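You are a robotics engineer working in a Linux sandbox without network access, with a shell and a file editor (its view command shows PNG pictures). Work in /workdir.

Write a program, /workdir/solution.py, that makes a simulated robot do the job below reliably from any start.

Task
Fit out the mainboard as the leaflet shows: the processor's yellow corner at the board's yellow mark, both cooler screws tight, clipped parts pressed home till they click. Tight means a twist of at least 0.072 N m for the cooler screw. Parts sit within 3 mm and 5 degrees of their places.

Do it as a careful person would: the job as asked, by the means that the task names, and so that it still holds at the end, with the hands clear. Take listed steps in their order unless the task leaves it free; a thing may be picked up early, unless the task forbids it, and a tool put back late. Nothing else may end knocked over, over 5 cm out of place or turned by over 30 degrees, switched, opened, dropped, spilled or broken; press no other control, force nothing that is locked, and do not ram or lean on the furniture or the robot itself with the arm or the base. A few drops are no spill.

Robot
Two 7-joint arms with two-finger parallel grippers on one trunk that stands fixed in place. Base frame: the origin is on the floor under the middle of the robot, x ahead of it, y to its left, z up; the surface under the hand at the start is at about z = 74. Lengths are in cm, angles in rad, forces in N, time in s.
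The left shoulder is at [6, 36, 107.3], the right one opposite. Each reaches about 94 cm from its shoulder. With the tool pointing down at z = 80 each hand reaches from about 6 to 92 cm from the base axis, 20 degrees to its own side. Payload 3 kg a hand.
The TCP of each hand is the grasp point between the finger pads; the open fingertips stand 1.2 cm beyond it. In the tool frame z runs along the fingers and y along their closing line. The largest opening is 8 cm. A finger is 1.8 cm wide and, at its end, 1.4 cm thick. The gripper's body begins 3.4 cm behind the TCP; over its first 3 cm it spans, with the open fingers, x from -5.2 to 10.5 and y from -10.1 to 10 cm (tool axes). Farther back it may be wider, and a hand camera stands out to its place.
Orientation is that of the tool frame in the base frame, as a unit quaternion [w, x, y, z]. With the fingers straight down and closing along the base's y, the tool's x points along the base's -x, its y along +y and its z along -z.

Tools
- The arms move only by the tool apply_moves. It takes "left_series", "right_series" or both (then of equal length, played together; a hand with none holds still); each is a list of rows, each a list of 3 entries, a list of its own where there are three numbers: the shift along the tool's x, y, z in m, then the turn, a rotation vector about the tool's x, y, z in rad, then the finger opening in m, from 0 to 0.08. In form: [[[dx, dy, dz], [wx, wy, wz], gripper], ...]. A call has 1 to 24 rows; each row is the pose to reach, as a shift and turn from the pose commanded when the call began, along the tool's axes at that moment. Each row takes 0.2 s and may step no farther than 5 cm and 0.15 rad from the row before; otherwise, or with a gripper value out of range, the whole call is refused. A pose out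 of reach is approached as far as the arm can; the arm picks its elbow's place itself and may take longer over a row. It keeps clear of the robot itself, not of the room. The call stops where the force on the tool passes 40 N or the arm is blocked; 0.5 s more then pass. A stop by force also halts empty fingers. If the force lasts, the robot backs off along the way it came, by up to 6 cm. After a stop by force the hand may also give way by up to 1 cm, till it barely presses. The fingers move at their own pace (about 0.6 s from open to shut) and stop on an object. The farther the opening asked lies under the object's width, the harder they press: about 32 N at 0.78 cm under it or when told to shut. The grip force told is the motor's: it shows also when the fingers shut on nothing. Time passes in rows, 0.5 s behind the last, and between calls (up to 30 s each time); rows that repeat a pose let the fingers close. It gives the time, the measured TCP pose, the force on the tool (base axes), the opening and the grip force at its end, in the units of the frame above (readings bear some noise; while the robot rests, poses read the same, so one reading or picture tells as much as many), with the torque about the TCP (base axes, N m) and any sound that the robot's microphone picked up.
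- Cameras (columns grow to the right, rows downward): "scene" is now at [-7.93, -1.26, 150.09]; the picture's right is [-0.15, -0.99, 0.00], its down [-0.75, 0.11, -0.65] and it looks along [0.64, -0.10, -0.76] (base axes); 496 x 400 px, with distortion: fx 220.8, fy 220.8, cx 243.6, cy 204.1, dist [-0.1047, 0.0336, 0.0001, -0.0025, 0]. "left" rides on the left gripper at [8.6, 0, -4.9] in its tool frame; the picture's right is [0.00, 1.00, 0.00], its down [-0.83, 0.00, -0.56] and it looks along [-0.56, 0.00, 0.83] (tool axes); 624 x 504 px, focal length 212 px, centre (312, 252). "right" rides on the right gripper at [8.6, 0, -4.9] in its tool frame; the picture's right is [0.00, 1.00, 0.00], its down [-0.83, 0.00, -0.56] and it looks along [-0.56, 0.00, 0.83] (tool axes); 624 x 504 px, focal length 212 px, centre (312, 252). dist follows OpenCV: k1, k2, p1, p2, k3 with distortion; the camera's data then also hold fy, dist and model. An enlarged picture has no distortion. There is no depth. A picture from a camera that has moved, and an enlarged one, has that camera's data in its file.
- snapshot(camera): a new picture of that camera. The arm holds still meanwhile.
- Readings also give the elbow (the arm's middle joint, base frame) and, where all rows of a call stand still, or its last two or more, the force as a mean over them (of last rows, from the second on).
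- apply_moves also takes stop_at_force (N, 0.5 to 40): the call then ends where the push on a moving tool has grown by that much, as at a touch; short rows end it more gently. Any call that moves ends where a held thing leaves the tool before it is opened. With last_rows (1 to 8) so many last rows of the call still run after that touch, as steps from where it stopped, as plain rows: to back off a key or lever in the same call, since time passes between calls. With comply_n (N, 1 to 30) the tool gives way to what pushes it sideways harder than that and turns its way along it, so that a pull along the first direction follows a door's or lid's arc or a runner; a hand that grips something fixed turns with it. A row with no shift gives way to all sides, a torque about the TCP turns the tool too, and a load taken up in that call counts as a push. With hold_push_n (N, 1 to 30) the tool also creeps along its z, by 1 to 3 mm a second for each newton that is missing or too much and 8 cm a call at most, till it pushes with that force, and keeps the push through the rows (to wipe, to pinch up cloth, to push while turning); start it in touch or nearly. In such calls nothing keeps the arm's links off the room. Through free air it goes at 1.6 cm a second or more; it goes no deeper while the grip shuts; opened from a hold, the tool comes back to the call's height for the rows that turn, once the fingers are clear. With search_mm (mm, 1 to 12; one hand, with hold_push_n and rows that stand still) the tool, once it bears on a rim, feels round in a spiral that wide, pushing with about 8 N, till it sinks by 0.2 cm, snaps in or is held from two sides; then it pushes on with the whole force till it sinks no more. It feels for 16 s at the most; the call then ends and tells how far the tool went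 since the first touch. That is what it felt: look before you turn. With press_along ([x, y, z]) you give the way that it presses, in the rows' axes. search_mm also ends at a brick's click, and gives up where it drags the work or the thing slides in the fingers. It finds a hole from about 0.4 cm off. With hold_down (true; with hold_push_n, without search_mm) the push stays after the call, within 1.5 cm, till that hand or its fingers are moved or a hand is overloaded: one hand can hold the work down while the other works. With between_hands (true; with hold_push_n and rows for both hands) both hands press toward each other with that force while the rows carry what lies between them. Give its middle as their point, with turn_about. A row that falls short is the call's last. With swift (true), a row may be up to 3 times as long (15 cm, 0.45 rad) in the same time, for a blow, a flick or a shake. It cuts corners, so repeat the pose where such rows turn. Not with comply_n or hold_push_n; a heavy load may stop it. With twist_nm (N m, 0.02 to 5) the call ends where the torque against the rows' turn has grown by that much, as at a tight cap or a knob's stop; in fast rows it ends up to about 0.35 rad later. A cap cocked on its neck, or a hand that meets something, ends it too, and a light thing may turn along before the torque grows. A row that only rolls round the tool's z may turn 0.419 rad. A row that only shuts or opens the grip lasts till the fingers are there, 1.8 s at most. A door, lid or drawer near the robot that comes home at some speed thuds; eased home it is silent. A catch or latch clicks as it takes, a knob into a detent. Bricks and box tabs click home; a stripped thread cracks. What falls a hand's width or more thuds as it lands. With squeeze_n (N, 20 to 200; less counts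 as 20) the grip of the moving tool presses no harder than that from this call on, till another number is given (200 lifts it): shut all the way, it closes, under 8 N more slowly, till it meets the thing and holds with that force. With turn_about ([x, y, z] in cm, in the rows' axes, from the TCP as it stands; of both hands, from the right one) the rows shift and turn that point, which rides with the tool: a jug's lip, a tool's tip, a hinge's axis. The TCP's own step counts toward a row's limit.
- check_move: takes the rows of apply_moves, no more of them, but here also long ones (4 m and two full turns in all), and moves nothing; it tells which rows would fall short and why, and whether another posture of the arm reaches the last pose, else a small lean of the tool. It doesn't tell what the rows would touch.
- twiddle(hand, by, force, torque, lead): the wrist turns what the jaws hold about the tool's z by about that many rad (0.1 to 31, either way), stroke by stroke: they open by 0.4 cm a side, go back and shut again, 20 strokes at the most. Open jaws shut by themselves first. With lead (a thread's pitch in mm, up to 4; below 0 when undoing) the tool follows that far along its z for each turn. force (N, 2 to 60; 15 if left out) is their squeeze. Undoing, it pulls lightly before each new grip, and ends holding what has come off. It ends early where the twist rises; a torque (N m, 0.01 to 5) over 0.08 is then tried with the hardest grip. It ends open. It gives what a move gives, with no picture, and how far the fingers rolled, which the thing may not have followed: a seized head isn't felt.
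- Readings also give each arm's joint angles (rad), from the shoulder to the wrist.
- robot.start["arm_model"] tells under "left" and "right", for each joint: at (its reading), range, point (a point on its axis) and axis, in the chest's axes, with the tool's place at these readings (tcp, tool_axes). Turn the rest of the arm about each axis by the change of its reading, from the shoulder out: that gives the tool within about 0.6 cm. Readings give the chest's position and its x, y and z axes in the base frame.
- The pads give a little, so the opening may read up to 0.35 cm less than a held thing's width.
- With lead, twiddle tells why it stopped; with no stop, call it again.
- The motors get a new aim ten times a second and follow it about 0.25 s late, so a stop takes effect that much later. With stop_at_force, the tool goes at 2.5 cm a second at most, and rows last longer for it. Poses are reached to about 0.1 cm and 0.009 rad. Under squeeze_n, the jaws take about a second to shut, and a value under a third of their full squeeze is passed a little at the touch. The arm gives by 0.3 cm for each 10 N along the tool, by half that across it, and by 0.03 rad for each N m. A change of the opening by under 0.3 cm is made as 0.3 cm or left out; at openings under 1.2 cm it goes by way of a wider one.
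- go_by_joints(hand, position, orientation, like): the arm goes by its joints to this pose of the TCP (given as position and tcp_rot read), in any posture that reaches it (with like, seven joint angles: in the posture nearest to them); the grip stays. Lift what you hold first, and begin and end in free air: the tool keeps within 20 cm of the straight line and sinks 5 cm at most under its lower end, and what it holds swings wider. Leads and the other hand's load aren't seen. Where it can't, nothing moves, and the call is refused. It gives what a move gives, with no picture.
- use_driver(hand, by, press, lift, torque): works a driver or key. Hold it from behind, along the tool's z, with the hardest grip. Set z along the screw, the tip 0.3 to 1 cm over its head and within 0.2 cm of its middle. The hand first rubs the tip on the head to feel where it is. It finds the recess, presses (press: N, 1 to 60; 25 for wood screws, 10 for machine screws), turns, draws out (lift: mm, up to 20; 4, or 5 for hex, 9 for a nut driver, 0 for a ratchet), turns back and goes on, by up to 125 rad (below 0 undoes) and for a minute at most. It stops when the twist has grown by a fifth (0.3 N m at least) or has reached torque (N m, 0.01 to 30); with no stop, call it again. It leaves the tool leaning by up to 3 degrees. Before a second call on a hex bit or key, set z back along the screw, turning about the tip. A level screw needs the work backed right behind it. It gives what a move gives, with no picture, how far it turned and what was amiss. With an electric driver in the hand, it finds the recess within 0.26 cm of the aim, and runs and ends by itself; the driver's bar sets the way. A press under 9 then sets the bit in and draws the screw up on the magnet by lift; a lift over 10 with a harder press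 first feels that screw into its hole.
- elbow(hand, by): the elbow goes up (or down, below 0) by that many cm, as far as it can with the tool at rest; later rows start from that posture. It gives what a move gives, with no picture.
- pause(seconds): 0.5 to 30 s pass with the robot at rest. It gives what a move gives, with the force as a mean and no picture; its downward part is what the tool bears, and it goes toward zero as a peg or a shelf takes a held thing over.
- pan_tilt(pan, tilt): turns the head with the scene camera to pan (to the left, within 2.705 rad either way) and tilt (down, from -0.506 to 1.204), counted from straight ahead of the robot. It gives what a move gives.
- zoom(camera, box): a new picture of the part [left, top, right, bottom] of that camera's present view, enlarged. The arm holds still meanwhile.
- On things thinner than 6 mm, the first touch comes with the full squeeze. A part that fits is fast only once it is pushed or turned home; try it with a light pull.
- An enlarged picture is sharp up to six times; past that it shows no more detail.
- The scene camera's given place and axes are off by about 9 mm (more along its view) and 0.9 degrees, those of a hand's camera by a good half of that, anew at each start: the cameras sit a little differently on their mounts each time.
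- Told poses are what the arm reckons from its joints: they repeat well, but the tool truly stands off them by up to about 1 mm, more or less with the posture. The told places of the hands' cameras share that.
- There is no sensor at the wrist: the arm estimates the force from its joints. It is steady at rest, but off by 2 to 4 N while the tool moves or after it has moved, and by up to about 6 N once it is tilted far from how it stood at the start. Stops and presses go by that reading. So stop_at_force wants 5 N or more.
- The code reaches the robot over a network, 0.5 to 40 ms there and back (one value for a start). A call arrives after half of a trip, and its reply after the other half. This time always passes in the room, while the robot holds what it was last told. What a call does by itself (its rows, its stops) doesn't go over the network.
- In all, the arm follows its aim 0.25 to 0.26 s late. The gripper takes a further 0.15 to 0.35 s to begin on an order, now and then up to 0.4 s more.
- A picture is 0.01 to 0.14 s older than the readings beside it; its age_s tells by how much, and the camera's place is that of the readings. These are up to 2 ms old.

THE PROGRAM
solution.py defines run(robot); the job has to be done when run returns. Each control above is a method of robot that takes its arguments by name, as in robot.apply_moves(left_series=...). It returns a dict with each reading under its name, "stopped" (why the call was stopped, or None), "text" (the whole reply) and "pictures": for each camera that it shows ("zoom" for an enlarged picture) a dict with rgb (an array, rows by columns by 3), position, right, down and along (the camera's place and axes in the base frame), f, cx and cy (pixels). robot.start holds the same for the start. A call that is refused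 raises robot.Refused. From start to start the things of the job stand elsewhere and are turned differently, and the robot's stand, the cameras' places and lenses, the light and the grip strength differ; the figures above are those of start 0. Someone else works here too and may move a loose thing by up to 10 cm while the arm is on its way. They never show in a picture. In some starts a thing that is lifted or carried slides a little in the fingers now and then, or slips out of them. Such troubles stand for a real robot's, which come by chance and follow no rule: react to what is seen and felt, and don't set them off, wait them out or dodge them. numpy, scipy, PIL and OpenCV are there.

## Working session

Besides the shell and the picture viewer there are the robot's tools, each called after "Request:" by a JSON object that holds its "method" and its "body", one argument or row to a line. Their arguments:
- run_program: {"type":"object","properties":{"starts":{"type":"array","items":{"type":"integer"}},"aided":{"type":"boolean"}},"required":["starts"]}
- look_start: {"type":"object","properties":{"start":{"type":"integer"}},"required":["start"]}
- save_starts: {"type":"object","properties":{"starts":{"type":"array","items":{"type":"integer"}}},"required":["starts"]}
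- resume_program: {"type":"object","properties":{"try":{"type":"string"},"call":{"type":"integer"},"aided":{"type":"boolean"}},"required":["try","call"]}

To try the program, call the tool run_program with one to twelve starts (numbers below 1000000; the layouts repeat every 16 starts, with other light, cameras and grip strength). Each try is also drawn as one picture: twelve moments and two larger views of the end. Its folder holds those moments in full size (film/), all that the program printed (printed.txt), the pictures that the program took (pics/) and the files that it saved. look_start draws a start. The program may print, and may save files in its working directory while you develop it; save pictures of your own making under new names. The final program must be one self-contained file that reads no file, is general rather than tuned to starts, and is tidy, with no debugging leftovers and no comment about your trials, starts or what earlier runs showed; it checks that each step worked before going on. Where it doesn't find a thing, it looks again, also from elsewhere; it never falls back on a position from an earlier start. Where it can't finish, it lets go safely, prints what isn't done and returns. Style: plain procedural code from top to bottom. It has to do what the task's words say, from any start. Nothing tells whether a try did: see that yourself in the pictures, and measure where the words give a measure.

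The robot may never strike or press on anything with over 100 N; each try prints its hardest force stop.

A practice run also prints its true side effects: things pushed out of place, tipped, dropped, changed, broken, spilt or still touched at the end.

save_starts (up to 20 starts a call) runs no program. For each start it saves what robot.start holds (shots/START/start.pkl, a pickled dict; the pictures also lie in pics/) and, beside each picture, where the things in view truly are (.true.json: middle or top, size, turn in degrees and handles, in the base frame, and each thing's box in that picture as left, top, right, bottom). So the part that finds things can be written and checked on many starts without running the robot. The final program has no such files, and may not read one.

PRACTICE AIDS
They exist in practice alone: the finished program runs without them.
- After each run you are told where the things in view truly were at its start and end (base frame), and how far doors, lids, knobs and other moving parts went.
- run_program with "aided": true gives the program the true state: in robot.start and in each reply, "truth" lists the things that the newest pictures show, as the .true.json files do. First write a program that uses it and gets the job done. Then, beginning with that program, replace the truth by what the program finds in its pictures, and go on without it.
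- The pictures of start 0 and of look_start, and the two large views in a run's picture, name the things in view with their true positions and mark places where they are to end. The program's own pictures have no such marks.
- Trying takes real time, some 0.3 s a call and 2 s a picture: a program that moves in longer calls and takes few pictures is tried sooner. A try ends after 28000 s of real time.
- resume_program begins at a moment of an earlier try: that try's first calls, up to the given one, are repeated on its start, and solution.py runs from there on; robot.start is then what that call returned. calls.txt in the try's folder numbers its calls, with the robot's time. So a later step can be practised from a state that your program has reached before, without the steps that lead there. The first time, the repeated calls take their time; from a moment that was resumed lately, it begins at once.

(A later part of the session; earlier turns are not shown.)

```bash
cd /workdir && grep -E "=====|TROUBLE|True|slow|video|driver|screw|Error|Trace" /tmp/o.txt | sed 's/np.float64//g; s/np.int64//g' | cut -c1-150 | awk '{ if ($0 ~ /screw/ && $0 ~ /-75.0/) next; print}'; grep -E "plan" /tmp/o.txt | grep -vE "video|screw|driver" | sed 's/np.float64//g' | awk -F'[][]' '{split($2,a,","); if (a[1]+0>3.5) print}' | cut -c1-150
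```

```text
===== 0 (58.82 -14.71 75.60 y172.4 t0.0) video (63.88 -48.21 76.30 y-22.2 t90.0)
plan driver ((1.1326075061281846), 'right') [0.00 0.00 19.56 | 9.4 -9.4 89.6]
plan video card 7 [-1.9, inf, inf] ('right', '[7.40 0.10 3.43 | -90.0 -0.0 0.0]', (5.79), False)
===== 1 (59.54 -0.50 75.60 y86.1 t0.0) video (75.39 -23.95 76.19 y-142.0 t70.0)
plan driver ((0.5434246221866943), 'right') [0.00 0.00 19.40 | 0.0 -0.0 90.0]
plan video card 1 [5.4, inf] ('right', '[7.40 0.37 3.44 | -84.2 37.5 -37.5]', (5.79), False)
===== 2 (51.61 -10.20 75.60 y-89.7 t0.0) video (60.95 -24.31 76.30 y-11.9 t90.0)
plan driver ((0.5368313161880105), 'right') [0.00 -0.00 19.40 | 0.0 -0.0 90.0]
plan video card 14 [-1.3, inf, inf] ('right', '[7.40 0.10 3.44 | -0.0 -127.3 -127.3]', (5.79), False)
===== 3 (51.60 -13.59 75.60 y0.2 t0.0) video (66.91 -31.60 76.30 y-37.3 t90.0)
plan driver ((0.6016603290507369), 'right') [0.00 0.00 19.40 | 0.0 -0.0 90.0]
plan video card 16 [1.1, inf, inf] ('right', '[7.40 0.26 3.43 | -89.6 -9.4 9.4]', (5.79), False)
===== 4 (47.14 -16.09 75.60 y-88.8 t0.0) video (64.26 -23.68 76.30 y91.4 t90.0)
plan driver ((0.5991909840206633), 'right') [-0.00 0.00 19.40 | 0.0 -0.0 90.0]
plan video card 27 [-1.9, inf, inf] ('right', '[7.40 0.10 3.43 | -90.0 -0.0 0.0]', (5.79), False)
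===== 5 (55.55 -9.69 75.60 y3.5 t0.0) video (57.05 -44.04 75.86 y75.1 t50.0)
plan screw 1 36 [1.1, 1.1, 1.1] ('right', '[-0.22 0.39 2.12 | 0.0 0.0 120.0]', (0.9), False)
plan driver ((0.6249860685960245), 'right') [-0.00 0.00 19.40 | 0.0 -0.0 90.0]
plan video card 0 [] False
   TROUBLE no hand can take the video card
===== 6 (50.67 -9.89 75.60 y-94.4 t0.0) video (55.87 -44.98 76.30 y-19.5 t90.0)
plan driver ((0.5481073440046731), 'right') [0.00 0.00 19.40 | 0.0 -0.0 90.0]
plan video card 1 [2.3, inf] ('right', '[7.40 0.26 3.44 | -89.6 -9.4 9.4]', (5.79), False)
===== 7 (41.96 -12.96 75.60 y177.3 t0.0) video (64.73 -35.40 76.30 y-128.8 t90.0)
plan driver ((0.8993267811150127), 'right') [0.00 0.00 19.40 | 0.0 -0.0 90.0]
plan video card 17 [-1.6, inf, inf] ('right', '[7.40 0.10 3.43 | -0.0 -127.3 -127.3]', (5.79), False)
===== 8 (65.55 -0.78 75.60 y-0.2 t0.0) video (72.42 -21.43 76.30 y150.4 t90.0)
plan driver ((0.5227605094121075), 'right') [0.00 0.00 19.40 | 0.0 -0.0 90.0]
plan video card 7 [2.1, inf, inf] ('right', '[-3.10 0.36 3.16 | 24.2 -114.0 -114.0]', (6.33), False)
===== 9 (72.47 -0.53 75.60 y-90.8 t0.0) video (75.41 -42.95 76.30 y152.4 t90.0)
   TROUBLE no hand can take the processor
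   TROUBLE no hand can take the low sink
   TROUBLE no hand can take the tall sink
   TROUBLE no hand can take the chipset sink
   TROUBLE no hand can take the cooler
plan screw 1 0 [] False
   TROUBLE no hand can take the screw 1
plan screw 2 0 [] False
   TROUBLE no hand can take the screw 2
plan driver ((2.658552127211493), 'right') [0.00 0.00 19.66 | 18.8 18.8 -88.6]
   TROUBLE no hand can take the fan
plan video card 5 [0.0, inf, inf] ('right', '[-3.10 0.10 3.16 | -0.0 -127.3 -127.3]', (6.33), True)
===== 10 (52.50 -13.82 75.60 y5.0 t0.0) video (52.79 -50.25 75.20 y-179.5 t25.0)
plan driver ((0.5930147337673599), 'right') [0.00 0.00 19.40 | 0.0 -0.0 90.0]
plan video card 19 [1.2, 1.2, 1.7] ('right', '[0.30 -0.92 5.30 | -0.0 -0.0 -180.0]', (2.01), False)
===== 11 (67.35 -2.60 75.60 y-175.1 t0.0) video (70.81 -15.35 76.30 y0.6 t90.0)
   TROUBLE no hand can take the cooler
plan driver ((2.41550099277315), 'right') [0.00 -0.00 19.66 | 18.8 -18.8 88.6]
plan video card 7 [-1.9, inf, inf] ('right', '[7.40 0.10 3.43 | -90.0 -0.0 0.0]', (5.79), False)
===== 12 (60.07 -14.59 75.60 y-93.6 t0.0) video (67.97 -35.26 76.30 y71.8 t90.0)
plan screw 2 4 [0.0, inf, inf] ('right', '[-1.06 0.00 1.34 | -0.0 -51.0 0.0]', (0.9), True)
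plan driver ((1.3987665825663296), 'right') [0.00 0.00 19.56 | 9.4 -9.4 89.6]
plan video card 7 [-1.7, inf, inf] ('right', '[7.40 0.10 3.43 | -90.0 -0.0 0.0]', (5.79), False)
===== 13 (64.91 -9.65 75.60 y4.5 t0.0) video (71.34 -31.72 76.30 y51.3 t90.0)
plan driver ((2.376884290956758), 'right') [0.00 0.00 19.66 | 18.8 -18.8 88.6]
plan video card 9 [-1.9, inf, inf] ('right', '[7.40 0.10 3.44 | -90.0 -0.0 0.0]', (5.79), False)
===== 14 (64.81 -3.14 75.60 y-88.1 t0.0) video (72.85 -27.15 75.20 y-76.6 t25.0)
plan driver ((2.435295727484373), 'right') [0.00 0.00 19.66 | 18.8 -18.8 88.6]
plan video card 17 [1.9, 2.1, 2.4] ('right', '[0.30 -0.93 5.46 | -18.8 0.0 -179.0]', (2.01), False)
===== 15 (56.01 -15.21 75.60 y84.8 t0.0) video (80.84 -17.01 76.30 y-68.3 t90.0)
   TROUBLE no hand can take the processor
   TROUBLE no hand can take the frame
   TROUBLE no hand can take the low sink
plan tall sink 2 [0.0, inf, inf] ('left', '[0.00 -0.00 2.20 | -28.2 28.2 86.8]', (2.2), True)
   TROUBLE no hand can take the drive sink
   TROUBLE no hand can take the chipset sink
   TROUBLE no hand can take the cooler
plan screw 1 0 [] False
   TROUBLE no hand can take the screw 1
plan screw 2 0 [] False
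   TROUBLE no hand can take the screw 2
plan driver ((4.799894602160751), 'right') [-0.00 0.00 19.70 | 28.2 -28.2 86.8]
   TROUBLE no hand can take the fan
   TROUBLE no hand can take the memory 1
   TROUBLE no hand can take the memory 2
plan video card 17 [inf, inf, inf] False
   TROUBLE no hand can take the video card
plan low sink 10 [4.6, 4.6, 4.6] ('left', '[0.00 0.00 2.00 | 0.0 -0.0 90.0]', (4.8), False)
plan cooler 4 [4.7, 4.8, 8.1] ('left', '[0.00 0.01 2.86 | 18.8 -18.8 88.6]', (5.8), False)
```

```bash
cd /workdir && for r in 027 028; do echo "== $r"; awk '/^def side\(/{f=1} f' runs/${r}_start5/solution.py | tail -n +8 | cut -c1-330 | tail -32; cut -c1-300 runs/${r}_start5/debug.txt | tail -32; done
```

```text
== 027
def run(robot):
    try:
        restore(robot,'026_start5/state_screw_2_in*');S.hand=h='right'
        move('left',raised(tool('left'),5))
        p=flat(81.22,-50.87,74.63,-85)@np.eye(4);S.things['driver']=p
        g=flat(0,0,19.2,90)@DOWN
        set_fingers(h,6);travel(h,raised(p@g,5))
        r=move(h,p@g,1,stop_at_force=8);settle(h,p@g);r=set_fingers(h,0);print('shut',brief(r))
        S.held[h]='driver',inverse(tool(h))@p@shift(z=.05)
        r=move(h,raised(tool(h),8),1);print('lift',brief(r))
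        d=lambda: tool(h)@S.held[h][1]
        def goal(p):
            g=S.aim[h].copy();g[:3,3]+=np.array(p)-(S.aim[h]@S.held[h][1])[:3,3];return g
        def look(): keep('tip',photograph(h,d()[:3,3],1.8),pose=d(),name='driver')
        for x,yaw in ((3.3,60),(-6.1,30)):
            head=apply(S.things['board'],[x,4,2.2])
            travel(h,flat(*head,yaw)@shift(z=19.15+4)@DOWN);settle(h,goal(head+[0,0,.5]));look();checkpoint('over');t=S.reading['time_s'];print(show(d()),head)
            for _ in range(1):
                r=call('use_driver',hand=h,by=100,press=12,lift=4);print('drive',show(d()),brief(r),r['time_s']-t);review_aim(h,0)
            look();move(h,goal(head+[0,0,1.5]));look();move(h,goal(head+[0,0,4]))
        checkpoint('driven')
    finally: dump()
471: RESTORED screw 2 in 596.5 596.7 [48.28, -6.57, 80.86] [48.29, -6.52, 80.87]
476: unwind right [ 0.09 -0.31 -0.43  2.4  -0.15  1.03 -0.24] [-0.36 -0.28  0.    2.4  -0.    1.02 -0.36] [-0.34 -0.28 -0.02  2.41 -0.01  1.02 -0.36] [0.01 0.03 -0.03 | 0.1 0.1 -0.1]
479: shut r f[-0.1,0.3,0.6] tq[-0.17,-0.11,0.09] w4.21 g37 | 
480: lift r f[1.4,-0.1,-4.2] tq[-0.18,0.17,0.14] w4.21 g37 | 
491: CHECKPOINT over 491 630.2
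491: (58.80 -5.88 78.30 y-29.8 t0.4) [58.74  -5.861 77.815]
492: drive (58.71 -5.73 77.09 y-28.6 t0.9) r f[1.4,-0.5,-5.1] tq[0.06,-0.06,0.22] w4.17 g37 | heard: click|turned: 0.0|stopped: the twist has grown 24.899999999999977
508: CHECKPOINT over 508 667.5
508: (49.34 -6.47 78.35 y-59.5 t0.3) [49.362 -6.497 77.809]
509: drive (49.43 -6.45 77.10 y-58.5 t0.8) r f[-0.8,-0.2,-4.6] tq[-0.31,-0.18,0.1] w4.17 g37 | heard: click|turned: 0.0|stopped: the twist has grown 27.0
515: CHECKPOINT driven 515 698.0
== 028
def run(robot):
    try:
        restore(robot,'027_start5/state_over_491*');S.hand=h='right'
        d=lambda: tool(h)@S.held[h][1]
        def look(): keep('tip',photograph(h,d()[:3,3],1.8),pose=d(),name='driver')
        for i in range(12):
            r=stay(h,6,hold_push_n=12);print(r['time_s'],show(d()),brief(r))
        r=call('snapshot',camera='right')
        T=r['truth'];T=T['things'] if isinstance(T,dict) else T
        for t in T:
            if any(k in t['name'] for k in ('screw','bar','driver')): print(t)
        print([k for k in r['truth']] if isinstance(r['truth'],dict) else '')
        look()
    finally: dump()
491: RESTORED over 630.2 630.2 [47.96, 51.98, 105.99] [47.95, 51.98, 105.98]
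492: 632.0 (58.68 -5.76 77.58 y-29.8 t0.4) r f[-2.5,-1.1,7.4] tq[-0.15,0.21,0.04] w4.17 g37 | 
493: 633.7 (58.69 -5.78 77.44 y-29.8 t0.4) r f[-1.7,-1.5,7.4] tq[-0.08,0.22,0.03] w4.17 g37 | 
494: 635.4 (58.66 -5.76 77.31 y-29.8 t0.5) r f[-2.3,-0.9,7.9] tq[-0.15,0.12,-0.01] w4.17 g37 | 
495: 637.1 (58.75 -5.76 77.08 y-29.8 t0.5) r f[-3.5,-1.2,12.2] tq[0.15,0.1,0.04] w4.21 g37 | 
496: 638.8 (58.78 -5.70 77.09 y-29.1 t0.5) r f[-1.7,0.8,9.1] tq[-0.25,0.06,0.49] w4.17 g36 | heard: click
497: 640.5 (58.78 -5.71 77.09 y-29.3 t0.5) r f[-1.5,1.1,8.9] tq[-0.28,0.03,0.39] w4.17 g36 | 
498: 642.3 (58.79 -5.71 77.09 y-29.4 t0.5) r f[-1.6,0.9,8.9] tq[-0.27,0.07,0.37] w4.17 g37 | 
499: 644.0 (58.79 -5.70 77.09 y-29.4 t0.5) r f[-1.8,1.3,9.0] tq[-0.24,0.07,0.36] w4.17 g37 | 
500: 645.7 (58.80 -5.70 77.09 y-29.4 t0.5) r f[-2.1,1.1,9.4] tq[-0.26,0.15,0.33] w4.17 g37 | 
501: 647.4 (58.75 -5.70 77.09 y-29.4 t0.6) r f[-3.4,0.5,9.5] tq[-0.2,0.11,0.36] w4.17 g36 | 
502: 649.1 (58.75 -5.70 77.09 y-29.4 t0.6) r f[-2.8,0.9,8.5] tq[-0.13,0.0,0.37] w4.17 g36 | 
503: 650.8 (58.75 -5.70 77.09 y-29.4 t0.6) r f[-3.0,0.5,9.6] tq[-0.22,0.02,0.36] w4.17 g36 | 
504: {'name': 'bare mainboard', 'centre': [55.7, -10.1, 76.1], 'size': [25.2, 22.2, 4.2], 'yaw': 4.0, 'tilt': 0, 'foot_top_z': [74.0, 78.2]}
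504: {'name': 'cooler screw', 'centre': [58.7, -5.9, 76.6], 'size': [0.9, 0.9, 1.4], 'yaw': 179.0, 'tilt': 0, 'foot_top_z': [75.9, 77.3]}
504: {'name': 'cooler screw', 'centre': [49.3, -6.5, 77.1], 'size': [0.9, 0.9, 1.4], 'yaw': 162.0, 'tilt': 0, 'foot_top_z': [76.4, 77.8]}
504: {'name': 'electric cross screwdriver', 'centre': [58.6, -6.0, 92.3], 'size': [4.2, 4.2, 13.4], 'yaw': -30.0, 'tilt': 1, 'foot_top_z': [85.6, 99.0]}
504: {'name': 'way bar (green end pushed in: it drives in; red: o', 'centre': [58.4, -6.4, 87.3], 'moves': 'slides', 'axis': [-0.5, -0.87, -0.01], 'now': 0.5, 'shut_open': [-0.5, 0.5]}
504: 
```

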